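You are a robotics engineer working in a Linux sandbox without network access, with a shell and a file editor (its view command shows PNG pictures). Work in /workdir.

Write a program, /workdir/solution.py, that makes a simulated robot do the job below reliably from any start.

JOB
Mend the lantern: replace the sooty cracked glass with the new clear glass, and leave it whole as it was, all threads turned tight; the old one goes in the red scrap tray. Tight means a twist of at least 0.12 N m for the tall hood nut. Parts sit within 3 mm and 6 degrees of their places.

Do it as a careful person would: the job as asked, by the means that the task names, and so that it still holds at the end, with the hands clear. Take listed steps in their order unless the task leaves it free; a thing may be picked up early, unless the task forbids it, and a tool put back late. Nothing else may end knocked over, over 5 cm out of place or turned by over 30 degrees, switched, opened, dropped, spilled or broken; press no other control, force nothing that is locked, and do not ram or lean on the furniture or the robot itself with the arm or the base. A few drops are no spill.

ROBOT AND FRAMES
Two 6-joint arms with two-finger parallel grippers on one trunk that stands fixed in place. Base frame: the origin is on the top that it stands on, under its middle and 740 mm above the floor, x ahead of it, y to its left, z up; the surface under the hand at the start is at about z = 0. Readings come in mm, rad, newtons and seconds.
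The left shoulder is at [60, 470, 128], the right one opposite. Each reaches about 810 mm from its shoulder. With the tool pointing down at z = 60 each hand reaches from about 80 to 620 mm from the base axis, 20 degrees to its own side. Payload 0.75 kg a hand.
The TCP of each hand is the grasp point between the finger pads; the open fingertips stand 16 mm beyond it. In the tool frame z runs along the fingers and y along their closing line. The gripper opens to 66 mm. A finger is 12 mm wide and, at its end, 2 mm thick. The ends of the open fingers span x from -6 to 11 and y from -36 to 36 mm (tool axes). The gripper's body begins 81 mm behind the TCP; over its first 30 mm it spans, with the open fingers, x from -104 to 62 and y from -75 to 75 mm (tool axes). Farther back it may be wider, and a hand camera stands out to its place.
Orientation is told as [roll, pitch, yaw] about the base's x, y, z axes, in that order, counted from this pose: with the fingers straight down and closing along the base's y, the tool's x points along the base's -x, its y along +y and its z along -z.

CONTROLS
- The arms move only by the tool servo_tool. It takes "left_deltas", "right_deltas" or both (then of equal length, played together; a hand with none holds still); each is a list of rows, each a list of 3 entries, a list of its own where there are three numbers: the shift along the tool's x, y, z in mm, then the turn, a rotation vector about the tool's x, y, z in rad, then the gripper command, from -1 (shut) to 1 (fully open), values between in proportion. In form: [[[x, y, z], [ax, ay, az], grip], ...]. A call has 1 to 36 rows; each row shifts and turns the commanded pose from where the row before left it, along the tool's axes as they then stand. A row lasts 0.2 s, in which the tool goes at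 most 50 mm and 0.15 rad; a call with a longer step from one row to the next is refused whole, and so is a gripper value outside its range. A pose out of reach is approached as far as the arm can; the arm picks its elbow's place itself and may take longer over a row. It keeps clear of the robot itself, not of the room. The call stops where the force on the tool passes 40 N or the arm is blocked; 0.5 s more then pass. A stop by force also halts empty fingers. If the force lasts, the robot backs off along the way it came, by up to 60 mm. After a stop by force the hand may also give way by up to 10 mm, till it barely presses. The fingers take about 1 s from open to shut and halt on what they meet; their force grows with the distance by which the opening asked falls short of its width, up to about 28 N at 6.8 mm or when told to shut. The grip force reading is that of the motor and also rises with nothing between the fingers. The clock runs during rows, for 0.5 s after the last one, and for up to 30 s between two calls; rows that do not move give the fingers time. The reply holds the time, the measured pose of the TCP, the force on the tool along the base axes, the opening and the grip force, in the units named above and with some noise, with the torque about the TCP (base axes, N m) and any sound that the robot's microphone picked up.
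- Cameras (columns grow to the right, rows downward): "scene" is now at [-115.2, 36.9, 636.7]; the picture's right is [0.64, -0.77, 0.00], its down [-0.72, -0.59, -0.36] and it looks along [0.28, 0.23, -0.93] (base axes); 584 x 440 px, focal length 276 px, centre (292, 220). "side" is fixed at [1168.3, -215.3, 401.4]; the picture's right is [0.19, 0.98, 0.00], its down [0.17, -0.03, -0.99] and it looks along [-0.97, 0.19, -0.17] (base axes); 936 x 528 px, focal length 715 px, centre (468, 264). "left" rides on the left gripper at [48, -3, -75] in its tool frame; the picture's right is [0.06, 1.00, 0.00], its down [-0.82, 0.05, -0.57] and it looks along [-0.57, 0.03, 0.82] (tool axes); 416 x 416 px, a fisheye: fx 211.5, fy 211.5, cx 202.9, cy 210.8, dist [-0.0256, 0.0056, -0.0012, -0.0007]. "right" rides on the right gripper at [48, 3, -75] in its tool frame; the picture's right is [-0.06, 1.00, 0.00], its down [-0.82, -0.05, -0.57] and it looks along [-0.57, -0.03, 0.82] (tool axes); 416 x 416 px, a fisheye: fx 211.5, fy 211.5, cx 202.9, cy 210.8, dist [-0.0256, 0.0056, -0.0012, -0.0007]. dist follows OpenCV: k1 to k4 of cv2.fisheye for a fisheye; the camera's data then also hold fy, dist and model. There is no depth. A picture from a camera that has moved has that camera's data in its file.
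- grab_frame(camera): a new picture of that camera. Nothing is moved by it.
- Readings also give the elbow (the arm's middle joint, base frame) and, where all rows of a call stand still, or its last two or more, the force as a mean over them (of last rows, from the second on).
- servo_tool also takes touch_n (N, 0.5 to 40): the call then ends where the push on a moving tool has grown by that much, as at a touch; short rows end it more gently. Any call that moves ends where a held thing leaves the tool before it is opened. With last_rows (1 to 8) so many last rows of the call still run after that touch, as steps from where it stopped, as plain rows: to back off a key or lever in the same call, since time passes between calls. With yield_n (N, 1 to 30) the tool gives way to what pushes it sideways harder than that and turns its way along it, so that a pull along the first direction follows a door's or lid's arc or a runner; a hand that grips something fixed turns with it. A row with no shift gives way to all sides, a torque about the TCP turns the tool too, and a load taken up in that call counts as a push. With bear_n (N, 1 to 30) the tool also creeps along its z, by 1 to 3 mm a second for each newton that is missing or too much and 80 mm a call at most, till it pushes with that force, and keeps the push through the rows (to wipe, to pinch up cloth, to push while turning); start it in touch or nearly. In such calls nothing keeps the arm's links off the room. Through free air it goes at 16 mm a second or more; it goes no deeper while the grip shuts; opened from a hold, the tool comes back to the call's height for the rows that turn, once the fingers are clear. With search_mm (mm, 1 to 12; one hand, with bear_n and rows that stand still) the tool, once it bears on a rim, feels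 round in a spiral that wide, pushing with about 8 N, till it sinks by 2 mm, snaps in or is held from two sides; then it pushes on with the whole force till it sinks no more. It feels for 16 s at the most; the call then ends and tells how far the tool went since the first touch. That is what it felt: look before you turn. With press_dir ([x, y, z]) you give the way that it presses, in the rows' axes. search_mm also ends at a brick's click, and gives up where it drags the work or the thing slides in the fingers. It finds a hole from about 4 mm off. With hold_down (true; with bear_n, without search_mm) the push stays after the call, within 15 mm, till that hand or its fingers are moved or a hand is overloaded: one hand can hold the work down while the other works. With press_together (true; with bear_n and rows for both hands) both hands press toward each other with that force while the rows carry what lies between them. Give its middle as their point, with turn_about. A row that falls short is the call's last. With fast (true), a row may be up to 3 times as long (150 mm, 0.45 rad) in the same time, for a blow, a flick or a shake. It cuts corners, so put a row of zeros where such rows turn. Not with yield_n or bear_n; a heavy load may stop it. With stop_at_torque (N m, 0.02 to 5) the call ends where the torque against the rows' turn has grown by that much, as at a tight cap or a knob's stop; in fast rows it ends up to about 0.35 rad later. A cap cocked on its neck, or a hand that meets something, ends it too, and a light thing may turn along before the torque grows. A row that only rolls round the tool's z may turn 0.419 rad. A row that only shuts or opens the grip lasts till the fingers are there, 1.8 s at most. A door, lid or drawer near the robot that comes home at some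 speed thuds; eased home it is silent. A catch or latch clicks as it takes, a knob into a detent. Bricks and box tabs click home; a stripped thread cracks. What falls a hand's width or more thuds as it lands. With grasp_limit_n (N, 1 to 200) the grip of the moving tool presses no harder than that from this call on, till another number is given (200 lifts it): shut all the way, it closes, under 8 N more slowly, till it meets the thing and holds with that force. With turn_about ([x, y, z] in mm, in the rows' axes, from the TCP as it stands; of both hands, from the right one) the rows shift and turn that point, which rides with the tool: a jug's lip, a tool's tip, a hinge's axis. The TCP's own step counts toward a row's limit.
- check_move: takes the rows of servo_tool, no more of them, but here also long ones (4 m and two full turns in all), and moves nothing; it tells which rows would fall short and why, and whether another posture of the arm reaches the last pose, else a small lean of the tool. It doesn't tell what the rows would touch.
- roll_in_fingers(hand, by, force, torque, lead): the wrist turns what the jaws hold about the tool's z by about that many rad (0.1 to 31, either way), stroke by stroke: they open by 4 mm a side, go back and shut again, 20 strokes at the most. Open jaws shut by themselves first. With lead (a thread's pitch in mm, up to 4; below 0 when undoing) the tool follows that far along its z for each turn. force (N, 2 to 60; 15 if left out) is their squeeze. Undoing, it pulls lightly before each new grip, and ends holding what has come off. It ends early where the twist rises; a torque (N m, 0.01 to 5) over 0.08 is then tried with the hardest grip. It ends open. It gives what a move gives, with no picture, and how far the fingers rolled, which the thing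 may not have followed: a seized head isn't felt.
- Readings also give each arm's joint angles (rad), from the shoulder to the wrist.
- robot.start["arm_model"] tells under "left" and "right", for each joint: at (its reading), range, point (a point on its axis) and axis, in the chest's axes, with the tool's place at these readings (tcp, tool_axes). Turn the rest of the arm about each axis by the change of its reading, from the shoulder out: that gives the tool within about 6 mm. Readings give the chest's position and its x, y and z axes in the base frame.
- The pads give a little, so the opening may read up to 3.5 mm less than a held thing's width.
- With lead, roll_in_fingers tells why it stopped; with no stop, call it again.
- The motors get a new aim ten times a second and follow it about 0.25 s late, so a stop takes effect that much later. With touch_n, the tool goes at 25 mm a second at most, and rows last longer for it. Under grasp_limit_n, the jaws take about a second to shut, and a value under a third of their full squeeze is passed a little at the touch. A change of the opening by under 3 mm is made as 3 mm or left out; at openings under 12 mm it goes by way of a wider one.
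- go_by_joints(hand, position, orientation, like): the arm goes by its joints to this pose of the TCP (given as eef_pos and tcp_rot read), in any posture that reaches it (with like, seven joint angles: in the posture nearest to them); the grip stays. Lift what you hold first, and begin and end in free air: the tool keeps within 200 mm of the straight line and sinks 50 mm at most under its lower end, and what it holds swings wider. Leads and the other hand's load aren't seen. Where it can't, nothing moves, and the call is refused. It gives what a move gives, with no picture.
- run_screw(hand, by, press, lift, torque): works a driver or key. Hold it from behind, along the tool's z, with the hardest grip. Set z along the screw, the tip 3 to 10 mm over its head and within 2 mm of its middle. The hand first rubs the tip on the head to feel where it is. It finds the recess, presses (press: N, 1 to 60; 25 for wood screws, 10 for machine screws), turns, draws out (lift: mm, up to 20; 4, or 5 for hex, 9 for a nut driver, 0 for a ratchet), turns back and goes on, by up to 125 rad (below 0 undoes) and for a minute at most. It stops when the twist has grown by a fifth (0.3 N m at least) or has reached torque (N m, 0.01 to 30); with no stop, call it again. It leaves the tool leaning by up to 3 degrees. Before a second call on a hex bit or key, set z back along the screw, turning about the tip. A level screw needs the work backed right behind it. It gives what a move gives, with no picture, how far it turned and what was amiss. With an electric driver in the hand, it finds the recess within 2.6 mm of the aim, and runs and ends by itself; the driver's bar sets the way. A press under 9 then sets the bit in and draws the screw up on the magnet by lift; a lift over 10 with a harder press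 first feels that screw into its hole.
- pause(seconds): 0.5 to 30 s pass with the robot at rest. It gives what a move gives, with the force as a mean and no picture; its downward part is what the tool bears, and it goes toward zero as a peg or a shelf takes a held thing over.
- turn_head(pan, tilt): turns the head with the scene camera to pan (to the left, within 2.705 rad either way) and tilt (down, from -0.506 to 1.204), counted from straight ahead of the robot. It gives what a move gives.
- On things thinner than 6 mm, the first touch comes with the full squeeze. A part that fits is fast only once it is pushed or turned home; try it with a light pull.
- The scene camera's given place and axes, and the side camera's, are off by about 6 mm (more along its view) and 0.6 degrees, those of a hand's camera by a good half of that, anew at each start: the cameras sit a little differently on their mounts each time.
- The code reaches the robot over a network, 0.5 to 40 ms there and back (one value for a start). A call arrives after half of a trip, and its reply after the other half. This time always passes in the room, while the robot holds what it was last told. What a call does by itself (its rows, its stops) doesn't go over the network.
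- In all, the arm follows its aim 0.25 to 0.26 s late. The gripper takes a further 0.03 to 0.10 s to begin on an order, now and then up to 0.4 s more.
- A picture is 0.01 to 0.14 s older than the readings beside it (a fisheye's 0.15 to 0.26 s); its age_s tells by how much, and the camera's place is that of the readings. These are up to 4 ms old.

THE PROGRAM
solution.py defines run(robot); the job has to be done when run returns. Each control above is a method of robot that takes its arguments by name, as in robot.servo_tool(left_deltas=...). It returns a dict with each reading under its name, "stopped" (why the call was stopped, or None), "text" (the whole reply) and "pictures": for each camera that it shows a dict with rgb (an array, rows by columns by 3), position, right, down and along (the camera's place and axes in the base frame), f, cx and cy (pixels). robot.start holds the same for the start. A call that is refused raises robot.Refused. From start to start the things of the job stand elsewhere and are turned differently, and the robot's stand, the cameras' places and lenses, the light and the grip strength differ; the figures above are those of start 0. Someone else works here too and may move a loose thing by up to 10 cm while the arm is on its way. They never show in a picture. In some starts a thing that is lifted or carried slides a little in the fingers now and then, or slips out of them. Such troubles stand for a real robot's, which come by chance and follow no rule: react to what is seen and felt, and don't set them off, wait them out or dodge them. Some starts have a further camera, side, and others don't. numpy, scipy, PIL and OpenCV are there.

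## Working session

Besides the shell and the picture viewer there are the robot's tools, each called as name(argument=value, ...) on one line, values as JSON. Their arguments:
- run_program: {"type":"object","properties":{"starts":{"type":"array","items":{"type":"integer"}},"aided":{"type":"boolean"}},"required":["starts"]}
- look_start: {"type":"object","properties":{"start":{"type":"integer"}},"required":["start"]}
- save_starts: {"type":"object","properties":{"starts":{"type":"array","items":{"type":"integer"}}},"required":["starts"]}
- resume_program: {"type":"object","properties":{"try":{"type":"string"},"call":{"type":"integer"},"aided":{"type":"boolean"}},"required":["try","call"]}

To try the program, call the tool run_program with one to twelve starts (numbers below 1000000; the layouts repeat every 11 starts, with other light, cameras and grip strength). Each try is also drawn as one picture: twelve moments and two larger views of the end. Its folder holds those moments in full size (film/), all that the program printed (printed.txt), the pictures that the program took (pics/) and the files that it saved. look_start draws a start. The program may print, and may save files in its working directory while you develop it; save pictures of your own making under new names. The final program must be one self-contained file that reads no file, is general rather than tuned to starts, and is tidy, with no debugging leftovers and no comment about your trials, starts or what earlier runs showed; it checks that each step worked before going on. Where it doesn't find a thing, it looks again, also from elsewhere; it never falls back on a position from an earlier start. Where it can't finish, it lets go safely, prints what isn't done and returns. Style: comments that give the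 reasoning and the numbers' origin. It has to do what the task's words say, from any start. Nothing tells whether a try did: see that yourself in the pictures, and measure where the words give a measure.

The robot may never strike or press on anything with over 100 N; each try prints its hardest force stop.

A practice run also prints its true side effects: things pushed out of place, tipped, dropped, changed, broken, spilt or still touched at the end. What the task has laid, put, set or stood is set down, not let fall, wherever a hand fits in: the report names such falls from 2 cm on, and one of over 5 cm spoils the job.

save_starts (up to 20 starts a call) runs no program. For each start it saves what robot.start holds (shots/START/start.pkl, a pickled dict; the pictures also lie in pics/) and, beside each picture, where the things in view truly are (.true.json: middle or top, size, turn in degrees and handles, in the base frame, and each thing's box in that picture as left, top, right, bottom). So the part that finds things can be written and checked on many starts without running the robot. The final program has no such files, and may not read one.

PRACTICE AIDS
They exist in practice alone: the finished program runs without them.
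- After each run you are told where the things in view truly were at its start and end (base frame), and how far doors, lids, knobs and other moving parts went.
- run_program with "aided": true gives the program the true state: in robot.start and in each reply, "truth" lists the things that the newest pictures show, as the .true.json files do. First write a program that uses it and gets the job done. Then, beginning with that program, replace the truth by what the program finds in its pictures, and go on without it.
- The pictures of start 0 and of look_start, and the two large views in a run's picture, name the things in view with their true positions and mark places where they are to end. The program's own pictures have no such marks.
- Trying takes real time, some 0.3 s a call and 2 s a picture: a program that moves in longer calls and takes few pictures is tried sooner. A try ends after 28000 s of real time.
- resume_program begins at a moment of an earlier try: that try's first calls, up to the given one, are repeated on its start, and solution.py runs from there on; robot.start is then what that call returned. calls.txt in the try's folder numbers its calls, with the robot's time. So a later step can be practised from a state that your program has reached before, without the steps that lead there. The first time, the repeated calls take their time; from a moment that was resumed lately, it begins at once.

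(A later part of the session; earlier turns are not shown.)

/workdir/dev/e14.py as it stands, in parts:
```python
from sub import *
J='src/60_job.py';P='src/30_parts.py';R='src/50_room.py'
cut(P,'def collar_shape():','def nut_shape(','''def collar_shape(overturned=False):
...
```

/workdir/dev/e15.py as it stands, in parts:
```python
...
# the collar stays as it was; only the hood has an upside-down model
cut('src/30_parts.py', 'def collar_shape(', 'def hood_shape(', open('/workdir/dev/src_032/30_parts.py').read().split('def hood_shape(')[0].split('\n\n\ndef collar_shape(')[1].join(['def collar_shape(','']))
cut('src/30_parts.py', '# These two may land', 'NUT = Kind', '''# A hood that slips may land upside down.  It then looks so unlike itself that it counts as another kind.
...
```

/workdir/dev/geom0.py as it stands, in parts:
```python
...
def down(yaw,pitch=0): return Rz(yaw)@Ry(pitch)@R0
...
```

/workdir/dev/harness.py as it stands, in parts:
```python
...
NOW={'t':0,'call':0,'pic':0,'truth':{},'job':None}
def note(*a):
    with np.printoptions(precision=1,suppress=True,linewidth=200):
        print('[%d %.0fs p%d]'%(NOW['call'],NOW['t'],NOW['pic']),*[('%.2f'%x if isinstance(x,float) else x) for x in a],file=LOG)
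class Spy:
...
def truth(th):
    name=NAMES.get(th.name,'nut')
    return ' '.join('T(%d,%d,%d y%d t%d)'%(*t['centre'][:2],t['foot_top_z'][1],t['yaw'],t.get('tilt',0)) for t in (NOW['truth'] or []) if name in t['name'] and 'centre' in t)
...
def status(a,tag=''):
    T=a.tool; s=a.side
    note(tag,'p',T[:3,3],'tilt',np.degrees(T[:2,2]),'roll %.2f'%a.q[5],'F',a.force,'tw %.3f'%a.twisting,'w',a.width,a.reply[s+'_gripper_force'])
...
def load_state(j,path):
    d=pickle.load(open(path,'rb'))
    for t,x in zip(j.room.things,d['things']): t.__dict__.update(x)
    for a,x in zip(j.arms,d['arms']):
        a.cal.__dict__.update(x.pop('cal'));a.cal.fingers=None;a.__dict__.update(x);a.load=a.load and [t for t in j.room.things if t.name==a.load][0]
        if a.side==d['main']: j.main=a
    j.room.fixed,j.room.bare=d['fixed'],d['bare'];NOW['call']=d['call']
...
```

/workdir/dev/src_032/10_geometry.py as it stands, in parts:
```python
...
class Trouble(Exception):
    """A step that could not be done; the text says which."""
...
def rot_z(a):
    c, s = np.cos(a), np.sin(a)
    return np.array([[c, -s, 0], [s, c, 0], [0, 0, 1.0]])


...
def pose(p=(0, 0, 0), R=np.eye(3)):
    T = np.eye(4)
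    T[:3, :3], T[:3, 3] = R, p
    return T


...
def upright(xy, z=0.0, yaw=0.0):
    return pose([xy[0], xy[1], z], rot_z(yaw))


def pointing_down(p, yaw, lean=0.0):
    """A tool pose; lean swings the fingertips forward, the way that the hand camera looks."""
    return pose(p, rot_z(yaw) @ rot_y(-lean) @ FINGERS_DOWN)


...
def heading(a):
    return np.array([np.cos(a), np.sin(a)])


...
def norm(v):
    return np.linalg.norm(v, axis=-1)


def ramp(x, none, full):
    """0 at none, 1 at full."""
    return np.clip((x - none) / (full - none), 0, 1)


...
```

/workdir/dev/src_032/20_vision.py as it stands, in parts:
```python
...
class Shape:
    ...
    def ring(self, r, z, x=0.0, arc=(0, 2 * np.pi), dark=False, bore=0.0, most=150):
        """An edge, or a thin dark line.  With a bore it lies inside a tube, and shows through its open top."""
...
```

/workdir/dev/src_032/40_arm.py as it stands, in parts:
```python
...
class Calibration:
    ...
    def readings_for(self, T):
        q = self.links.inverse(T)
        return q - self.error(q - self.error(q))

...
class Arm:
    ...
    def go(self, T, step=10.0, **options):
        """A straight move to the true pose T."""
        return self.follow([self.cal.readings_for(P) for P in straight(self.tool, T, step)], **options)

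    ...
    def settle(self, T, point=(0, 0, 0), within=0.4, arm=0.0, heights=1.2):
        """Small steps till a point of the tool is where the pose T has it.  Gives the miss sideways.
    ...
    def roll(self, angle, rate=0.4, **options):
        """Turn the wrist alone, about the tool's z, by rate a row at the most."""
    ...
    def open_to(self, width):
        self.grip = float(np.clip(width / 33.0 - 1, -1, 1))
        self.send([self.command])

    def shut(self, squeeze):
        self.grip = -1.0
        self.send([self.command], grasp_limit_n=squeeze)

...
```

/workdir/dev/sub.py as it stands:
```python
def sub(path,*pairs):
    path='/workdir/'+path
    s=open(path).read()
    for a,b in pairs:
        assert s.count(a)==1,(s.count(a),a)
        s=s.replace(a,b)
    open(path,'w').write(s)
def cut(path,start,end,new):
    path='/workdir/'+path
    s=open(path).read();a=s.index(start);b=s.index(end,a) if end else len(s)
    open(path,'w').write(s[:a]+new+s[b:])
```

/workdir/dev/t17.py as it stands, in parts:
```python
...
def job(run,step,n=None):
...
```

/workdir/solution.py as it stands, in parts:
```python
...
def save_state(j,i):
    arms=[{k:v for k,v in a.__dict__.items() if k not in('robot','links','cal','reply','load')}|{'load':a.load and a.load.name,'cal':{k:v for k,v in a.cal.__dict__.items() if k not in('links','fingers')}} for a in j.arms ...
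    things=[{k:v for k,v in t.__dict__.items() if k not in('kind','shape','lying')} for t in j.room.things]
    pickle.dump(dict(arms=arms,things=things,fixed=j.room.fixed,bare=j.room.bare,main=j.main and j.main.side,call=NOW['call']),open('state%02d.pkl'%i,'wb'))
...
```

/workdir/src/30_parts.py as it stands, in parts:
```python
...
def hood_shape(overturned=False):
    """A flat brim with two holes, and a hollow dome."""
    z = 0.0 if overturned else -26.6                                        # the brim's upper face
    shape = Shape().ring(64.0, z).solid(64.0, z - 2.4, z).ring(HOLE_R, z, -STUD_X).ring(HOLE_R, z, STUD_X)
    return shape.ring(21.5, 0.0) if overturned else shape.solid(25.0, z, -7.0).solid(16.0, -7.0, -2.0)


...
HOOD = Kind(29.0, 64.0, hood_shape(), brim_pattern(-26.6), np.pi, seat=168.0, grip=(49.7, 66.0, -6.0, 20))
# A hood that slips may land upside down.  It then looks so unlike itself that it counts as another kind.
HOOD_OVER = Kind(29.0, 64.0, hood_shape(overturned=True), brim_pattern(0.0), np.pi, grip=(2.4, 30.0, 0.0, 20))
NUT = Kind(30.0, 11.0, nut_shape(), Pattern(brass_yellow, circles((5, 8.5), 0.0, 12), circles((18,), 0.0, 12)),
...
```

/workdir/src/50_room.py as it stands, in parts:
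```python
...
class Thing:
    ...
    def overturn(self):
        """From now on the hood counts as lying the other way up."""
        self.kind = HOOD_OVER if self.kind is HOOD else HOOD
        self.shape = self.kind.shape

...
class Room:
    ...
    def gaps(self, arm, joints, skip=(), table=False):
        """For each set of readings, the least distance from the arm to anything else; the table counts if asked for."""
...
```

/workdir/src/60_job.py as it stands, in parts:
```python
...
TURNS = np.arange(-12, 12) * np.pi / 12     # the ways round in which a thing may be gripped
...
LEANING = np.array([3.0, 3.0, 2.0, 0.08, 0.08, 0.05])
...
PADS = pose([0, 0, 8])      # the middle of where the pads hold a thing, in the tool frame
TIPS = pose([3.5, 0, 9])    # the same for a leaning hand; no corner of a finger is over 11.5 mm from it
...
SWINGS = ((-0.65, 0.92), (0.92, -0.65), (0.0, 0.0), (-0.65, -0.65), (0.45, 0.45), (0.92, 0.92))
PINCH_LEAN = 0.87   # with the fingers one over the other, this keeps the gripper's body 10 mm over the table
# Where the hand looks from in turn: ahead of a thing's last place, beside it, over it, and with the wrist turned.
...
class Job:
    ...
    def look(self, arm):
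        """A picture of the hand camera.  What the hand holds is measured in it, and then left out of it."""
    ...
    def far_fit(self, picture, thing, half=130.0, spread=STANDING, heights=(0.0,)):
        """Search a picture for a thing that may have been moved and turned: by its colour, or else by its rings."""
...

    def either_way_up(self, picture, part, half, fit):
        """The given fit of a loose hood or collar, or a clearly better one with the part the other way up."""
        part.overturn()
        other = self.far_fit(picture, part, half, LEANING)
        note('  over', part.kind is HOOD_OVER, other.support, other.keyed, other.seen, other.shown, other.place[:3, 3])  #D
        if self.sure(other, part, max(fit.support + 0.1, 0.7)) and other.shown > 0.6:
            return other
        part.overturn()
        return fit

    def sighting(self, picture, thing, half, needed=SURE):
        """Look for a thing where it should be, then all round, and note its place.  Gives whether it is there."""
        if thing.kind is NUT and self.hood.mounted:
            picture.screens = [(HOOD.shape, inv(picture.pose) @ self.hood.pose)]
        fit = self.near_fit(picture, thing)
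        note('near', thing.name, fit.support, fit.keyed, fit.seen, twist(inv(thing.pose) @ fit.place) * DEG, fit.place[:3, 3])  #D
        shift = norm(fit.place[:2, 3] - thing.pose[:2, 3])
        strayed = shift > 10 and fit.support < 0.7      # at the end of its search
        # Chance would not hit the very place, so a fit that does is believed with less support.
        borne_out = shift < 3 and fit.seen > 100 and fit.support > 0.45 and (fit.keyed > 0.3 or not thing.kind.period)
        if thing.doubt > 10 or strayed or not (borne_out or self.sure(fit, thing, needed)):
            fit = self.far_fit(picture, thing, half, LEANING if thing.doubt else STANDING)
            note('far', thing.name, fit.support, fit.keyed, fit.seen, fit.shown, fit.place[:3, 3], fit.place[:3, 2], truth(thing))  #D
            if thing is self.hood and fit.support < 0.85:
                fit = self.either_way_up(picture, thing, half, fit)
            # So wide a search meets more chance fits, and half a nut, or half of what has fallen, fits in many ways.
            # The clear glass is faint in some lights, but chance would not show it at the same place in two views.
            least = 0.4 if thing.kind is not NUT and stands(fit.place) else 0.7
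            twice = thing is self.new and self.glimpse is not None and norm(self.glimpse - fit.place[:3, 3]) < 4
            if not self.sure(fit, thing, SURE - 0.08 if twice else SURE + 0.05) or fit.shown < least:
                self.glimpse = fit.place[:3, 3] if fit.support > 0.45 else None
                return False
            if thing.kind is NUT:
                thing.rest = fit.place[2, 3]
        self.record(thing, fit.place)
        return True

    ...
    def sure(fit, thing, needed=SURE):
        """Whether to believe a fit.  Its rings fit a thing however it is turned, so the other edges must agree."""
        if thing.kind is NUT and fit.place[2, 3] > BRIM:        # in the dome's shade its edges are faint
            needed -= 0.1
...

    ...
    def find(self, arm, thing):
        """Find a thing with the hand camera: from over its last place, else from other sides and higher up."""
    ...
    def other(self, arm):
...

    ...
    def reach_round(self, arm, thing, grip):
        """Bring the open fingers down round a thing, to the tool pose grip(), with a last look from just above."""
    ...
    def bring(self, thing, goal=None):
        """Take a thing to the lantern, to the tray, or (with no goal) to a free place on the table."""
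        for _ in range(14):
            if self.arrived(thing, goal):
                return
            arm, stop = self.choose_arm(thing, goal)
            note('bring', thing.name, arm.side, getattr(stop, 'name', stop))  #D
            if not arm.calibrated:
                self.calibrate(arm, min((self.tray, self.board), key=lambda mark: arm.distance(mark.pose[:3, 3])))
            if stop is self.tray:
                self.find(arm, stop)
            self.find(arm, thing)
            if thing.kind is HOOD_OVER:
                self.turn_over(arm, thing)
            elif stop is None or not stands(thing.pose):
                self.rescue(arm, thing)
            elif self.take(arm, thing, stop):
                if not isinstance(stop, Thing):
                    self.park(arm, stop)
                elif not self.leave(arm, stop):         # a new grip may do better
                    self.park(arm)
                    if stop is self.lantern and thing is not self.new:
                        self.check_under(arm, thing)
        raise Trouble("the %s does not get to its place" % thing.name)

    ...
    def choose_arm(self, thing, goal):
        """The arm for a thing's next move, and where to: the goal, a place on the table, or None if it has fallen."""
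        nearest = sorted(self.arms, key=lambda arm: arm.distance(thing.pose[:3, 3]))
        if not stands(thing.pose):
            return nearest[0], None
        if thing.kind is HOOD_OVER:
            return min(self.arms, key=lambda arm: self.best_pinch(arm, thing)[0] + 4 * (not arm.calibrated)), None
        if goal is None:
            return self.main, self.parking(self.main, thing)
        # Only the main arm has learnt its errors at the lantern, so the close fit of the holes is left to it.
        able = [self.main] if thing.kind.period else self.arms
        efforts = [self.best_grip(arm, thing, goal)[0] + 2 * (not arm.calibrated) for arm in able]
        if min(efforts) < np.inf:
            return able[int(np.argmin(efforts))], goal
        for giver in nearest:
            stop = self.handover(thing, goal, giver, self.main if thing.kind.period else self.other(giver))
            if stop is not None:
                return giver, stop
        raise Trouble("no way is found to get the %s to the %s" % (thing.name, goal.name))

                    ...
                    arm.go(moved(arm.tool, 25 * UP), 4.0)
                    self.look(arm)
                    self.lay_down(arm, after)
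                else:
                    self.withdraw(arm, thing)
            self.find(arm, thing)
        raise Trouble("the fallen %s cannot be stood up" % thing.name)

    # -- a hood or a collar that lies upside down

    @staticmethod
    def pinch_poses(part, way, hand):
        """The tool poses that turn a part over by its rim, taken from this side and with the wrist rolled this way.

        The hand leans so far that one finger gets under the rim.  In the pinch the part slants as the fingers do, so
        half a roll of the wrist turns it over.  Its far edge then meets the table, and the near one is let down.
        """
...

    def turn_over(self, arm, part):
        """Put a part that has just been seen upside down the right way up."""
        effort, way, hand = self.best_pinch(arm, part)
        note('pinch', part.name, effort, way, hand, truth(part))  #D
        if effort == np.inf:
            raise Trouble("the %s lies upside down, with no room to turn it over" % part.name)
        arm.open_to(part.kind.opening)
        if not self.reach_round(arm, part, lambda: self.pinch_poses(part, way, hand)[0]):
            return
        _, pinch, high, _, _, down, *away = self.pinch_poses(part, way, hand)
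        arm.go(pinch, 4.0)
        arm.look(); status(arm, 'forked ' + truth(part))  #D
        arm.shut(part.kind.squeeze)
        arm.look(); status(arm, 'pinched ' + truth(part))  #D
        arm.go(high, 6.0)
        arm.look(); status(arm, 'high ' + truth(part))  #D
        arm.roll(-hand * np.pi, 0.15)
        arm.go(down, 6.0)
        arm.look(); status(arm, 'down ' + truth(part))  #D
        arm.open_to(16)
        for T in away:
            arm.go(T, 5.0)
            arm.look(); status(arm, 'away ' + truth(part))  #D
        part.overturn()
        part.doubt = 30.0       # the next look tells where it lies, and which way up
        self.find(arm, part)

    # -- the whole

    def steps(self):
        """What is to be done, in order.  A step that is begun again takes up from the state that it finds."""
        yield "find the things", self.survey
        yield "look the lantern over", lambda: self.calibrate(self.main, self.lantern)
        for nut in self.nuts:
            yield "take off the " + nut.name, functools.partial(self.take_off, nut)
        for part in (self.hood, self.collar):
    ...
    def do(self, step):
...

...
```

View /workdir/dev/m.png

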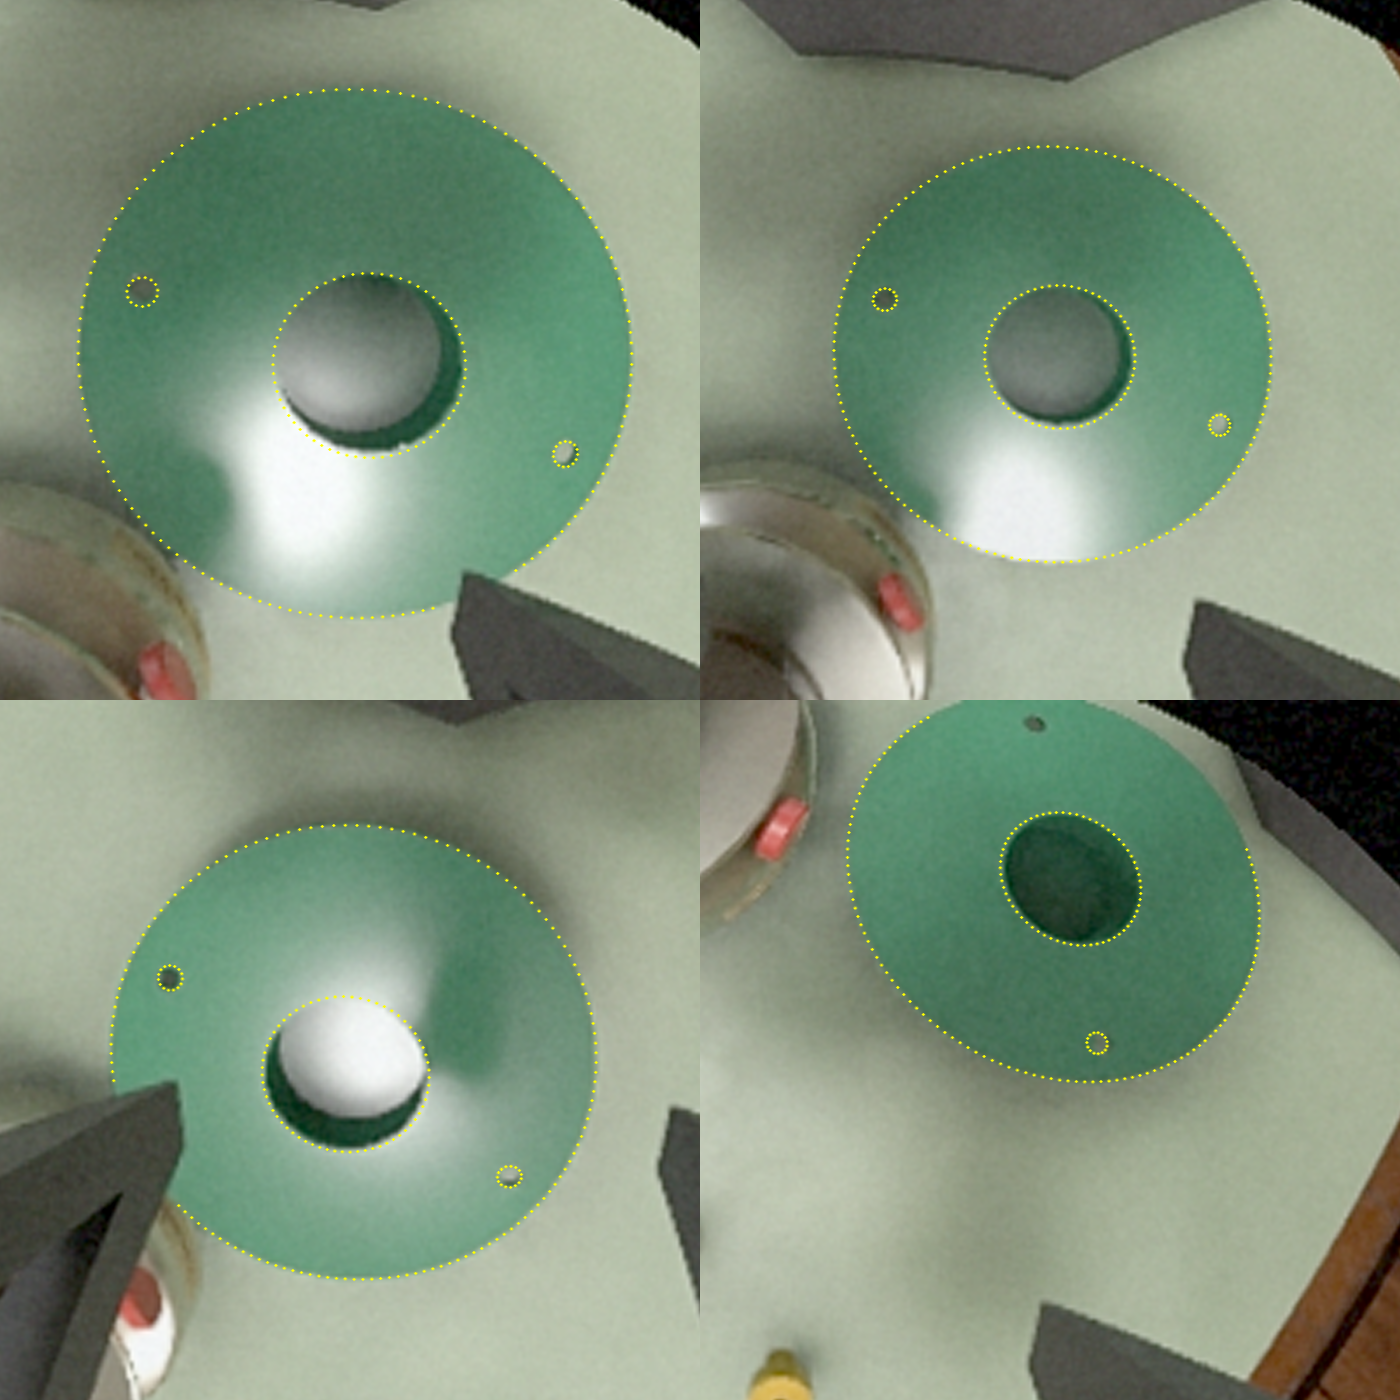

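```bash
cd /workdir/dev && cat > e16.py <<'EOF'
from sub import sub, cut
sub('src/30_parts.py',('shape.ring(21.5, 0.0)','shape.ring(20.7, 0.0)'))
cut('src/60_job.py','    # -- a hood or a collar that lies upside down','    def turn_over(','''    # -- a hood that lies upside down

    @staticmethod
    def pinch_poses(middle, way, hand):
        """The tool poses that turn the hood over by its brim, taken from this side and with the wrist rolled this way.

        The hand leans so far that one finger gets under the brim.  In the pinch the hood slants as the fingers do, so
        half a roll of the wrist turns it over.  Its far edge then meets the table, and the near one is let down.
        """
        def at(r, z, roll):         # 6 mm beyond the edge, the brim is 12 mm deep between the fingers
            T = pointing_down([*(middle[:2] + r * heading(way)), z], way, -PINCH_LEAN)
            return T @ pose(R=rot_z(roll * hand * np.pi / 2)) @ pose([-TIPS[0, 3], 0, -4.0])

        brim, slanted = HOOD.height + 6, 2 * HOOD.radius * np.cos(PINCH_LEAN)
        return [at(88, brim, 1), at(70, brim, 1), at(70, slanted + 36, 1), at(70, slanted + 36, 0),
                at(70, slanted + 36, -1), at(70, slanted + 4, -1), at(92, 18, -1), at(116, 18, -1), at(116, 70, -1)]

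    def best_pinch(self, arm, middle):
        """The least effort to turn the hood over at this place, and the side and the roll for it."""
        options = [(np.inf, 0.0, 1)]
        for way, hand in itertools.product(TURNS, (-1, 1)):
            joints = np.array([arm.cal.readings_for(T) for T in self.pinch_poses(middle, way, hand)])
            if all(map(arm.links.allows, joints)) and np.ptp(joints[:, 5]) < 4.5:
                gap = self.room.gaps(arm, joints, [self.hood, self.other(arm)]).min()
                options.append((np.abs(joints[:, 3]).max() + 6 * ramp(gap, 40, 5) if gap > 5 else np.inf, way, hand))
        return min(options)

''')
EOF
python3 e16.py; cat > x5.py <<'EOF'
from t17 import *
j=job('030_68',5);h=j.hood;h.overturn();h.pose=upright((110,274),29.,0.3)
for a in j.arms: print(a.side,j.best_pinch(a,h.pose[:3,3]))
a=j.arms[0]
for way in TURNS:
    for hand in (-1,1):
        q=np.array([a.cal.readings_for(T) for T in j.pinch_poses(h.pose[:3,3],way,hand)])
        if all(map(a.links.allows,q)): print('%.0f'%np.degrees(way),hand,q[1],j.room.gaps(a,q,[h,j.arms[1]]).round())
print(j.lantern.pose[:3,3])
for x in range(360,-301,-40):
    s='%4d '%x
    for y in range(440,-441,-40):
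        p=np.array([x,y,29.]);e=[j.best_pinch(a,p)[0] for a in j.arms]
        s+=' L' if norm(p[:2]-j.lantern.pose[:2,3])<125 else ' .' if min(e)==np.inf else ' %d'%min(min(e),9) if e[0]<np.inf else ' r'
    print(s,flush=True)
EOF
time python3 x5.py
```

```text
left (np.float64(0.3947073521144667), np.float64(-0.2617993877991494), 1)
right (inf, 0.0, 1)
-180 -1 [ 2.29  0.14  2.42 -0.63  1.3   1.15] [ 6. -4. 21. -4. 19.  3. 17. -0.  1.]
-180 1 [ 2.31  0.13  2.44 -0.62  1.3  -1.98] [ 17.   3.  19.  -4.  21.   1.  -7. -24.  -4.]
-165 -1 [ 2.14  0.23  2.26 -0.54  1.39  1.17] [-10. -28.   4. -16.   7. -17. -11. -30. -24.]
-165 1 [ 2.16  0.22  2.28 -0.53  1.39 -1.96] [ -4. -21.   7. -16.   4. -15. -10. -32. -25.]
-150 -1 [ 2.    0.31  2.12 -0.45  1.48  1.2 ] [-27. -45. -29. -17. -24. -34. -28. -27. -20.]
-150 1 [ 2.02  0.31  2.14 -0.44  1.48 -1.92] [-31. -45. -24. -17. -29. -39. -29. -29. -17.]
-135 -1 [ 1.86  0.38  2.   -0.37  1.56  1.26] [-52. -59. -42. -20. -35. -35. -44. -44. -32.]
-135 1 [ 1.88  0.38  2.01 -0.35  1.56 -1.87] [-49. -52. -35. -20. -42. -42. -49. -50. -32.]
-120 -1 [ 1.72  0.44  1.9  -0.28  1.63  1.32] [-49. -54. -38. -20. -44. -44. -50. -53. -32.]
-120 1 [ 1.74  0.43  1.91 -0.26  1.63 -1.81] [-54. -61. -44. -20. -38. -38. -46. -46. -32.]
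-105 -1 [ 1.58  0.48  1.82 -0.19  1.69  1.4 ] [-32. -48. -22. -17. -27. -27. -39. -25. -24.]
-105 1 [ 1.6   0.48  1.83 -0.17  1.69 -1.73] [-37. -35. -27. -17. -22. -30. -32. -21. -20.]
-90 -1 [ 1.44  0.51  1.77 -0.09  1.72  1.49] [-21. -11.  12. -17.   7. -16. -11.   4.  11.]
-90 1 [ 1.46  0.5   1.78 -0.08  1.72 -1.64] [-12. -30.   7. -17.  12. -11. -20.   0.   0.]
-75 -1 [1.3  0.51 1.76 0.   1.73 1.59] [ -7.  -9.  30.   8.  11. -13.  -9.  -5.  15.]
-75 1 [ 1.32  0.51  1.76  0.02  1.73 -1.54] [ -5. -22.  11.   8.  30.  17. -14. -12.  12.]
-60 -1 [1.17 0.5  1.78 0.1  1.72 1.68] [ -5.  -7.  61.  38.  39.  22. -16. -14.  11.]
-60 1 [ 1.18  0.5   1.78  0.11  1.72 -1.45] [ -8. -10.  39.  38.  61.  40. -11.  -7.  13.]
-45 -1 [1.03 0.47 1.83 0.19 1.68 1.77] [-12.  -7.  72.  62.  72.  40. -29. -17.  10.]
-45 1 [ 1.04  0.48  1.82  0.21  1.68 -1.36] [-12.  -9.  72.  62.  72.  41. -27. -13.  11.]
-30 -1 [0.89 0.43 1.91 0.28 1.63 1.85] [26. 26. 85. 76. 82. 54. 16. 25. 35.]
-30 1 [ 0.9   0.44  1.9   0.3   1.63 -1.28] [19. 20. 82. 76. 85. 58. 23. 24. 41.]
-15 -1 [0.75 0.37 2.02 0.37 1.55 1.91] [ 59.  63. 109. 101. 104.  85.  27.  34.  77.]
-15 1 [ 0.76  0.38  2.01  0.38  1.56 -1.21] [ 43.  42. 104. 101. 109.  91.  47.  49.  84.]
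0 -1 [0.61 0.3  2.15 0.46 1.47 1.96] [ 90.  88. 129. 116. 125. 105.  56.  69. 105.]
0 1 [ 0.62  0.31  2.13  0.47  1.47 -1.16] [ 66.  60. 125. 116. 129. 116.  83.  91. 119.]
15 -1 [0.46 0.21 2.29 0.55 1.38 2.  ] [104.  94. 127. 111. 132. 118.  97. 113. 134.]
15 1 [ 0.48  0.22  2.28  0.56  1.38 -1.13] [103.  93. 132. 111. 127. 112.  96. 108. 128.]
30 -1 [0.31 0.12 2.45 0.64 1.3  2.02] [ 64.  52. 103.  87. 115.  98.  77.  89. 104.]
30 1 [ 0.33  0.13  2.43  0.65  1.3  -1.11] [ 86.  80. 115.  87. 103.  79.  62.  75.  97.]
45 -1 [0.16 0.01 2.62 0.73 1.22 2.03] [19. 11. 81. 65. 94. 70. 49. 55. 72.]
45 1 [ 0.18  0.02  2.6   0.74  1.22 -1.1 ] [51. 46. 94. 65. 81. 52. 16. 32. 55.]
60 -1 [-0.01 -0.12  2.79  0.81  1.16  2.03] [-9. -9. 55. 51. 61. 49.  9. 15. 37.]
60 1 [ 0.01 -0.11  2.77  0.82  1.16 -1.1 ] [ 11.  11.  61.  51.  55.  43. -26. -18.  28.]
150 -1 [ 2.61 -0.09  2.75 -0.8   1.16  1.14] [  3.  14.  57.  38.  55.  29. -25. -19.  -2.]
150 1 [ 2.63 -0.11  2.77 -0.79  1.16 -2.  ] [ -9.  -9.  55.  38.  57.  32.   0. -12.   2.]
165 -1 [ 2.44  0.03  2.58 -0.72  1.22  1.14] [ 8. 18. 39. 22. 48. 39. -2. -4. 42.]
165 1 [ 2.46  0.02  2.6  -0.71  1.23 -1.99] [ 15.  14.  48.  22.  39.  22.  -4. -18.  30.]
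[ 25.47 161.74 149.38]
 360  0 0 0 0 0 0 0 0 0 0 0 0 r r r r r r r r r r r
 320  0 0 0 0 0 0 0 0 0 0 0 0 r r r r r r r r r r r
 280  0 0 0 0 0 0 0 0 0 0 0 0 0 r r r r r r r r r r
 240  0 0 0 0 0 0 0 0 0 0 0 0 0 r r r r r r r r r r
 200  0 0 0 0 0 0 0 0 2 1 0 0 0 r r . r r r r r r r
 160  0 0 0 0 0 0 0 0 2 0 0 0 0 0 r . r r r r r r r
 120  1 0 0 0 0 L L L L L 0 0 0 0 r . r r r r r r r
  80  5 1 0 0 0 L L L L L 0 0 0 0 r r r r r r r r .
  40  5 3 0 0 L L L L L L L 2 1 0 r r r r r r r . .
   0  . 6 3 0 L L L L L L L . 6 2 r r . . r r . . .
 -40  . 6 4 6 3 L L L L L . . . r r r . . . . . . .
 -80  . . . . . . L L L . . . . r r . . . . . r r .
-120  . 5 5 . . . . . . . . . . . . . . . r r r r r
-160  0 0 1 . . . . . . . . . . . . . . r r r r r r
-200  0 0 2 2 . . . . . . . . . . . . r r . r r r r
-240  0 0 0 5 . . . . . . . . . . . . r . . r r r r
-280  0 0 0 . . . . . . . . . . . . . . . . . r r r
real	0m46.855s
user	0m46.919s
sys	0m0.104s
```

```bash
cd /workdir/dev && cat > e17.py <<'EOF'
from sub import sub, cut
cut('src/60_job.py','        def at(r, z, roll):','    def best_pinch(','''        def at(r, z, roll):         # places the point between the fingers that is 12 mm from their tips
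            T = pointing_down([*(middle[:2] + r * heading(way)), z], way, -PINCH_LEAN)
            return T @ pose(R=rot_z(roll * hand * np.pi / 2)) @ pose([-TIPS[0, 3], 0, -4.0])

        # At r = 62 and 4 mm over the brim, the fingers meet its top and its edge together.
        brim, slanted = HOOD.height + 4, 2 * HOOD.radius * np.cos(PINCH_LEAN)
        return [at(90, brim, 1), at(62, brim, 1), at(62, slanted + 30, 1), at(62, slanted + 30, 0),
                at(62, slanted + 30, -1), at(62, slanted, -1), at(88, 18, -1), at(116, 18, -1), at(116, 70, -1)]

''')
cut('src/60_job.py','    def turn_over(','    # -- the whole','''    def turn_over(self, arm):
        """Put the hood, which has just been seen upside down, the right way up."""
        hood = self.hood
        effort, way, hand = self.best_pinch(arm, hood.pose[:3, 3])
        note('pinch', effort, way, hand, truth(hood))  #D
        if effort == np.inf:
            raise Trouble("the hood lies upside down, with no room to turn it over")
        arm.open_to(HOOD_OVER.opening)
        if not self.reach_round(arm, hood, lambda: self.pinch_poses(hood.pose[:3, 3], way, hand)[0]):
            return
        _, pinch, high, _, _, *down, back, up = self.pinch_poses(hood.pose[:3, 3], way, hand)
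        arm.go(pinch, 4.0)
        arm.settle(pinch, PADS[:3, 3], 1.5, heights=1.5)
        arm.look(); status(arm, 'forked ' + truth(hood))  #D
        arm.shut(HOOD_OVER.squeeze)
        arm.look(); status(arm, 'pinched ' + truth(hood))  #D
        stopped = arm.go(high, 5.0)
        arm.look(); status(arm, 'high ' + truth(hood))  #D
        stopped = stopped or arm.roll(-hand * np.pi, 0.15)
        arm.look(); status(arm, 'rolled ' + truth(hood))  #D
        for T in down:
            stopped = stopped or arm.go(T, 5.0)
            arm.look(); status(arm, 'down ' + truth(hood))  #D
        arm.open_to(16)
        arm.look(); status(arm, 'open ' + truth(hood))  #D
        if not stopped:
            arm.go(back, 5.0)
            arm.look(); status(arm, 'back ' + truth(hood))  #D
        arm.go(up, 6.0)
        hood.overturn()
        hood.doubt = 40.0       # the next look tells where it lies, and which way up
        self.find(arm, hood)

''')
sub('src/60_job.py',('self.turn_over(arm, thing)','self.turn_over(arm)'),
 ('''            return min(self.arms, key=lambda arm: self.best_pinch(arm, thing)[0] + 4 * (not arm.calibrated)), None
''','''            efforts = [self.best_pinch(arm, thing.pose[:3, 3])[0] + 4 * (not arm.calibrated) for arm in self.arms]
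            return self.arms[int(np.argmin(efforts))], None
'''))
sub('src/30_parts.py',('grip=(2.4, 30.0, 0.0, 20)','grip=(2.4, 34.0, 0.0, 20)'))
EOF
python3 e17.py; cat > r8.py <<'EOF'
def run(robot):
    j=NOW['job']=Job(Spy(robot))
    load_state(j,'/workdir/runs/030_start68/state05.pkl')
    a=j.main;j.hood.doubt=30.
    try:
        j.find(a,j.hood);note('kind over',j.hood.kind is HOOD_OVER,j.hood.pose[:3,3])
        j.turn_over(a)
        note('kind over',j.hood.kind is HOOD_OVER,j.hood.pose[:3,3],truth(j.hood))
    except Exception: note(traceback.format_exc())
EOF
cd .. && dev/build.sh dev/r8.py
```

```text
(no output)
```

resume_program(try="030_start68", call=289, aided=true)

```text
start 68: the program ran to its end; ended at 457 s after 43 calls; force stops 0; side effects: none; picture: runs/033_start68/film.png
truly, at the start (base frame, mm): lantern tank middle [26.0, 162.0, 75.0], turned 124.0 degrees; new clear glass middle [-261.0, 214.0, 40.0], turned 48.0 degrees; green hood middle [25.0, 162.0, 154.0], turned 124.0 degrees; tall hood nut middle [54.0, 119.0, 157.0], turned 124.0 degrees; tall hood nut middle [-4.0, 205.0, 157.0], turned 124.0 degrees; sooty cracked glass middle [25.0, 162.0, 101.0], turned 124.0 degrees; scrap top [236.0, -201.0, 4.0], turned 117.0 degrees; red scrap tray middle [236.0, -201.0, 13.0], turned 117.0 degrees
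truly, at the end (base frame, mm): lantern tank middle [30.0, 163.0, 75.0], turned 127.0 degrees; new clear glass middle [-261.0, 214.0, 40.0], turned 48.0 degrees; chimney collar middle [29.0, 163.0, 146.0], turned 127.0 degrees; green hood middle [131.0, 266.0, 15.0], turned 162.0 degrees; tall hood nut middle [182.0, 111.0, 15.0], turned 49.0 degrees; tall hood nut middle [242.0, 129.0, 15.0], turned 50.0 degrees; sooty cracked glass middle [29.0, 162.0, 101.0], turned 127.0 degrees; scrap top [236.0, -201.0, 4.0], turned 117.0 degrees; spare glass board middle [-203.0, 166.0, 4.0], turned 128.0 degrees; red scrap tray middle [236.0, -201.0, 13.0], turned 117.0 degrees
```

```bash
cd /workdir && cut -c1-220 runs/033_start68/log.txt | head -60; cat dev/v2.py
```

```text
[292 400s p1] near hood 0.47 0.63 181 [-0.3 -4.7  3.6  6.8  2.5 -0.9] [109.7 268.   48.2]
[292 400s p1] far hood 0.43 0.37 181 1.00 [110.2 267.1  41.1] [ 0.  -0.3  0.9] T(112,274,29 y170 t180)
[292 400s p1]   over True 0.92 0.53 244 1.00 [109.6 273.9  29.2]
[292 400s p1] kind over True [109.6 273.9  29.2]
[292 400s p1] pinch 0.40 -0.26 1 T(112,274,29 y170 t180)
[296 408s p2] near hood 0.96 0.93 213 [ 1.  -0.8 -0.2  0.3  0.1  0.5] [110.4 273.   29. ]
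[298 410s p2]   from [  0.6  -1.2 -11.1] [-0.7  0.6  1. ]
[299 411s p2]   from [ 2.4 -0.4 -1.2] [ 0.3 -1.   2.6]
[306 417s p3] forked T(112,274,29 y170 t180) p [172.2 252.4  35.1] tilt [-42.4  11.1] roll -1.21 F [ 4.8 -5.  -4.5] tw -0.067 w 33.20 0.10
[309 420s p4] pinched T(112,274,32 y170 t178) p [171.6 252.8  37.1] tilt [-42.4  11.1] roll -1.21 F [ 3.6 -3.2  0.2] tw 0.047 w 10.00 18.80
[312 425s p5] high T(133,272,111 y169 t139) p [172.4 253.5 112.1] tilt [-42.1  11.4] roll -1.12 F [ 0.3 -0.1 -5.8] tw 0.014 w 2.80 18.60
[315 431s p6] rolled T(113,264,132 y161 t41) p [172.4 252.6 113.6] tilt [-42.1  11.1] roll 2.01 F [ 1.  -0.8 -3.4] tw -0.022 w 2.80 18.40
[318 434s p7] down T(115,270,105 y161 t40) p [174.6 259.5  86.6] tilt [-42.1  10.8] roll 1.97 F [ 1.6 -1.4  4.4] tw 0.039 w 2.80 18.80
[321 438s p8] down T(130,266,40 y162 t5) p [197.  252.5  19.5] tilt [-42.4  11.8] roll 1.90 F [-5.5  3.9  3.5] tw -0.004 w 7.20 21.70
[324 441s p9] open T(131,266,34 y162 t2) p [197.1 252.5  19.4] tilt [-42.3  11.9] roll 1.90 F [-0.2 -0.1 -0.5] tw -0.011 w 16.40 0.70
[327 444s p10] back T(131,266,29 y162 t0) p [228.2 246.   19.6] tilt [-42.4  11.6] roll 1.89 F [-5.6  3.9  1.8] tw 0.020 w 16.40 0.10
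[332 457s p11] near hood 0.85 0.27 146 [18.7 -4.2  0.7  0.   0.1 -1.3] [128.2 265.7  29.7]
[332 457s p11] far hood 0.97 0.83 147 0.81 [128.3 265.6  29.8] [ 0. -0.  1.] T(131,266,29 y162 t0)
[332 457s p11] kind over False [128.3 265.6  29.8] T(131,266,29 y162 t0)
# raw crops: run:pic ...
from lib import *
import sys
ims=[]
for a in sys.argv[1:]:
    run,n=a.split(':');p=load(run,int(n))
    ims.append(draw(p,[],k=2.5,crop=[50,30,370,350],gam=0.9))
while len(ims)%2: ims.append(0*ims[0])
Image.fromarray(np.vstack([np.hstack(ims[i:i+2]) for i in range(0,len(ims),2)])).save('m.png')
```

View /workdir/runs/033_start68/film.png

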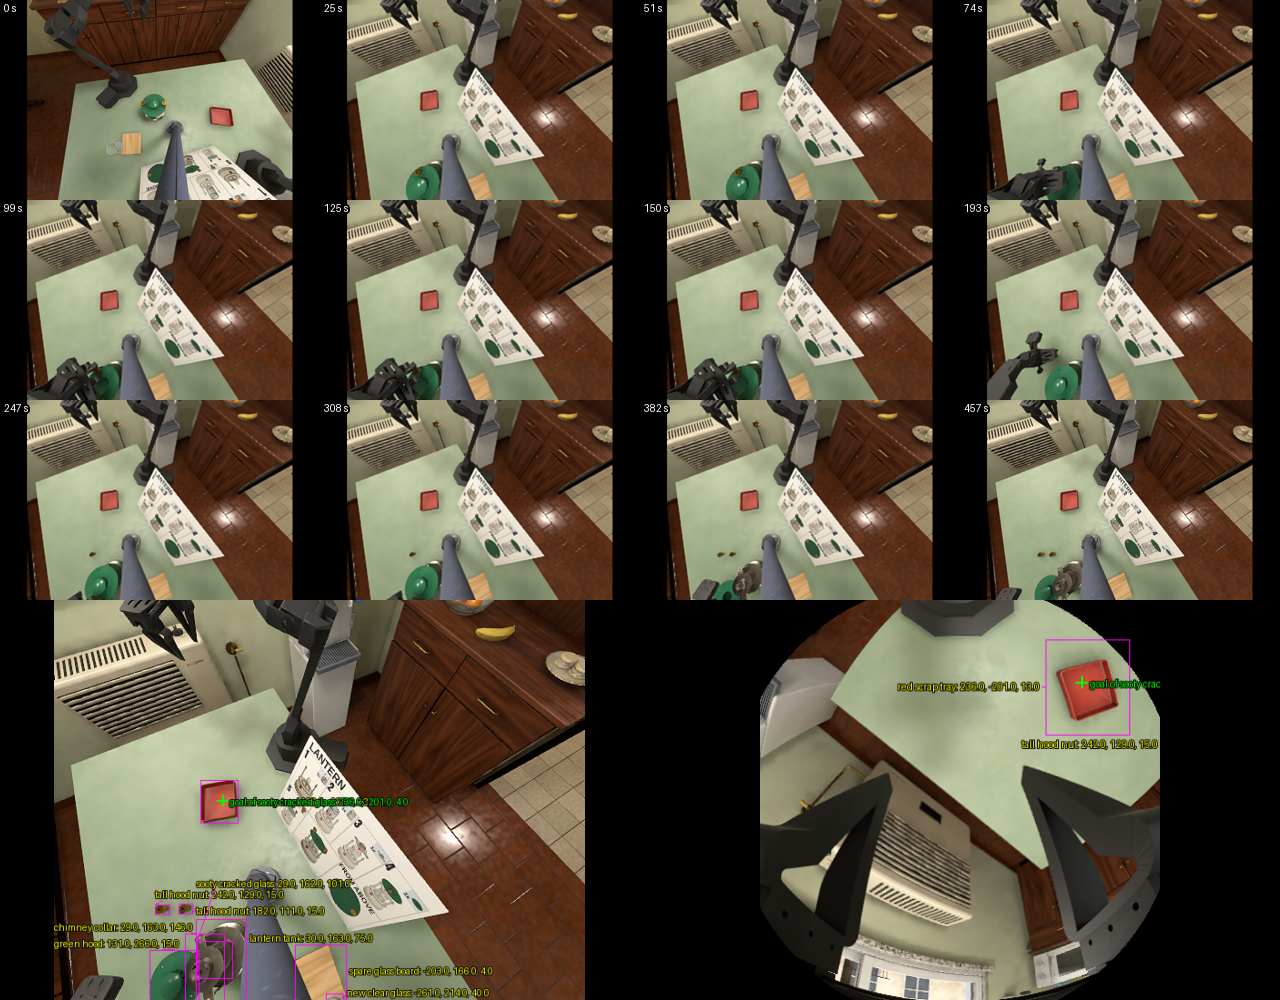

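```bash
cd /workdir/dev && cat > e18.py <<'EOF'
from sub import sub, cut
cut('src/60_job.py','    def either_way_up(','    def sighting(','''    def either_way_up(self, picture, half, fit):
        """The given fit of the loose hood, or a clearly better one with it the other way up: the right one has 0.9."""
        self.hood.overturn()
        other = self.far_fit(picture, self.hood, half, LEANING)
        note('  over', self.hood.kind is HOOD_OVER, other.support, other.keyed, other.seen, other.shown, other.place[:3, 3])  #D
        if self.sure(other, self.hood, max(fit.support + 0.1, 0.72)) and other.shown > 0.5:
            return other
        self.hood.overturn()
        return fit

''')
sub('src/60_job.py',('self.either_way_up(picture, thing, half, fit)','self.either_way_up(picture, half, fit)'),
("""        arm.look(); status(arm, 'forked ' + truth(hood))  #D
""",""),("""        arm.look(); status(arm, 'pinched ' + truth(hood))  #D
""","""        status(arm, 'pinched')  #D
"""),
("""        stopped = arm.go(high, 5.0)
        arm.look(); status(arm, 'high ' + truth(hood))  #D
        stopped = stopped or arm.roll(-hand * np.pi, 0.15)
        arm.look(); status(arm, 'rolled ' + truth(hood))  #D
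        for T in down:
            stopped = stopped or arm.go(T, 5.0)
            arm.look(); status(arm, 'down ' + truth(hood))  #D
        arm.open_to(16)
        arm.look(); status(arm, 'open ' + truth(hood))  #D
        if not stopped:
            arm.go(back, 5.0)
            arm.look(); status(arm, 'back ' + truth(hood))  #D
        arm.go(up, 6.0)
""","""        stopped = arm.go(high, 5.0) or arm.roll(-hand * np.pi, 0.15) or any(arm.go(T, 5.0) for T in down)
        status(arm, 'down')  #D
        arm.open_to(16)
        if not stopped:         # else it has slipped, and may lie under the hand
            arm.go(back, 5.0)
        arm.go(up, 6.0)
"""),
("at(116, 18, -1), at(116, 70, -1)]","at(116, 18, -1), at(116, 90, -1)]"),
("PINCH_LEAN = 0.87   # with the fingers one over the other, this keeps the gripper's body 10 mm over the table",
 "PINCH_LEAN = 0.87   # with the fingers one over the other and 18 mm up, the gripper's body clears the table by 15 mm"),
)
EOF
python3 e18.py; cat > r8.py <<'EOF'
def run(robot):
    j=NOW['job']=Job(Spy(robot))
    load_state(j,'/workdir/runs/030_start68/state05.pkl')
    j.hood.doubt=30.
    try:
        j.find(j.main,j.hood)
        for i,(name,step) in list(enumerate(j.steps()))[4:]:
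            save_state(j,i);note('STEP',i,name);j.do(step)
        note('STEP',15,'END')
    except Exception: note(traceback.format_exc())
EOF
cd .. && dev/build.sh && awk 'length>120' solution.py; dev/build.sh dev/r8.py && python3 -c "
import numpy as np
print(18+ (81+4)*np.cos(.87)-75*np.sin(.87))"
```

```text
15.48558623848723
```

resume_program(try="030_start68", call=289)

```text
start 68: the program ran to its end; ended at 1281 s after 739 calls; force stops 0; side effects: none; picture: runs/034_start68/film.png
truly, at the start (base frame, mm): lantern tank middle [26.0, 162.0, 75.0], turned 124.0 degrees; new clear glass middle [-261.0, 214.0, 40.0], turned 48.0 degrees; green hood middle [25.0, 162.0, 154.0], turned 124.0 degrees; tall hood nut middle [54.0, 119.0, 157.0], turned 124.0 degrees; tall hood nut middle [-4.0, 205.0, 157.0], turned 124.0 degrees; sooty cracked glass middle [25.0, 162.0, 101.0], turned 124.0 degrees; scrap top [236.0, -201.0, 4.0], turned 117.0 degrees; red scrap tray middle [236.0, -201.0, 13.0], turned 117.0 degrees
truly, at the end (base frame, mm): lantern tank middle [36.0, 165.0, 75.0], turned 124.0 degrees; new clear glass middle [35.0, 163.0, 101.0], turned 146.0 degrees; chimney collar middle [35.0, 164.0, 145.0], turned 124.0 degrees; green hood middle [35.0, 164.0, 153.0], turned 124.0 degrees; tall hood nut middle [64.0, 121.0, 157.0], turned 76.0 degrees; tall hood nut middle [6.0, 207.0, 157.0], turned 147.0 degrees; sooty cracked glass middle [236.0, -201.0, 39.0], turned 93.0 degrees; scrap top [236.0, -201.0, 4.0], turned 117.0 degrees; red scrap tray middle [236.0, -201.0, 13.0], turned 117.0 degrees
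```

```bash
cd /workdir && grep -n "STEP\|TIGHT\|pinch\|over \|twist " runs/034_start68/log.txt | cut -c1-170 | head -70; cp -r src dev/src_034
```

```text
3:[292 400s p1]   over True 0.93 0.53 244 1.00 [109.6 274.   29.3]
4:[292 400s p1] STEP 4 take off the hood
7:[295 404s p2] pinch 0.40 -0.26 1 
11:[308 421s p3] pinched p [173.2 252.   36.2] tilt [-42.1  11. ] roll -1.22 F [ 4.8 -4.2 -1.9] tw -0.012 w 9.20 17.70
15:[318 452s p4] STEP 5 take off the collar
32:[352 490s p9] STEP 6 put the old glass in the tray
98:[467 653s p30] STEP 7 put on the new glass
127:[545 754s p40] STEP 8 put on the collar
145:[594 806s p46] STEP 9 put on the hood
163:[642 856s p52] STEP 10 put on the first nut
184:[680 904s p60] STEP 11 tighten the first nut
220:[744 982s p70] twist 0.027 friction 0.025 0.25
221:[745 983s p70] twist 0.018 friction 0.025 0.25
222:[746 984s p70] twist -0.003 friction 0.025 0.25
223:[747 984s p70] twist 0.027 friction 0.025 0.25
224:[748 985s p70] twist 0.018 friction 0.025 0.25
225:[749 986s p70] twist -0.003 friction 0.025 0.25
226:[750 986s p70] twist 0.027 friction 0.025 0.25
227:[751 987s p70] twist -0.003 friction 0.025 0.25
228:[752 988s p70] twist -0.002 friction 0.025 0.25
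229:[753 988s p70] twist 0.027 friction 0.025 0.25
230:[754 989s p70] twist -0.036 friction 0.025 0.25
231:[757 992s p70] twist 0.030 friction 0.025 0.25
232:[758 993s p70] twist 0.027 friction 0.025 0.25
233:[759 993s p70] twist -0.033 friction 0.025 0.25
234:[760 994s p70] twist 0.007 friction 0.025 0.25
235:[761 995s p70] twist 0.028 friction 0.025 0.25
236:[762 996s p70] twist 0.008 friction 0.025 0.25
237:[763 996s p70] twist 0.017 friction 0.025 0.25
238:[764 997s p70] twist 0.008 friction 0.025 0.25
239:[765 998s p70] twist -0.023 friction 0.025 0.25
240:[766 998s p70] twist -0.015 friction 0.025 0.25
248:[780 1013s p72] twist -0.013 friction 0.025 0.25
249:[781 1014s p72] twist -0.013 friction 0.025 0.25
250:[782 1014s p72] twist 0.028 friction 0.025 0.25
251:[783 1015s p72] twist -0.023 friction 0.025 0.25
252:[784 1016s p72] twist 0.007 friction 0.025 0.25
253:[785 1017s p72] twist 0.026 friction 0.025 0.25
254:[786 1017s p72] twist 0.005 friction 0.025 0.25
255:[787 1018s p72] twist 0.007 friction 0.025 0.25
256:[788 1019s p72] twist 0.027 friction 0.025 0.25
257:[789 1019s p72] twist -0.003 friction 0.025 0.25
258:[790 1020s p72] twist -0.013 friction 0.025 0.25
259:[791 1021s p72] twist -0.012 friction 0.025 0.25
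260:[792 1022s p72] twist -0.011 friction 0.025 0.25
261:[793 1022s p72] twist 0.010 friction 0.025 0.25
262:[794 1023s p72] twist -0.021 friction 0.025 0.25
263:[795 1024s p72] twist -0.013 friction 0.025 0.25
264:[796 1024s p72] twist -0.004 friction 0.025 0.25
265:[797 1025s p72] twist -0.004 friction 0.025 0.25
266:[798 1026s p72] twist -0.015 friction 0.025 0.25
267:[799 1027s p72] twist -0.014 friction 0.025 0.25
268:[800 1028s p72] twist -0.005 friction 0.025 0.25
276:[817 1044s p74] twist 0.026 friction 0.025 0.25
277:[820 1047s p74] twist 0.091 friction 0.025 0.25
278:[823 1050s p74] twist 0.063 friction 0.025 0.06
279:[826 1052s p74] twist 0.064 friction 0.025 0.06
280:[829 1055s p74] twist 0.060 friction 0.025 0.06
281:[832 1058s p74] twist 0.062 friction 0.025 0.06
282:[835 1061s p74] twist 0.129 friction 0.025 0.06
283:[838 1064s p74] twist 0.114 friction 0.025 0.06
284:[841 1066s p74] twist 0.158 friction 0.025 0.06
285:[844 1069s p74] twist 0.148 friction 0.025 0.06
286:[847 1072s p74] twist 0.166 friction 0.025 0.06
287:[850 1074s p74] twist 0.189 friction 0.025 0.06
288:[852 1078s p74] TIGHT first nut -0.10 [177.5]  
289:[852 1078s p74] STEP 12 put on the second nut
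308:[893 1126s p81] STEP 13 tighten the second nut
351:[969 1220s p93] twist -0.032 friction 0.023 0.25
352:[970 1221s p93] twist -0.013 friction 0.023 0.25
```

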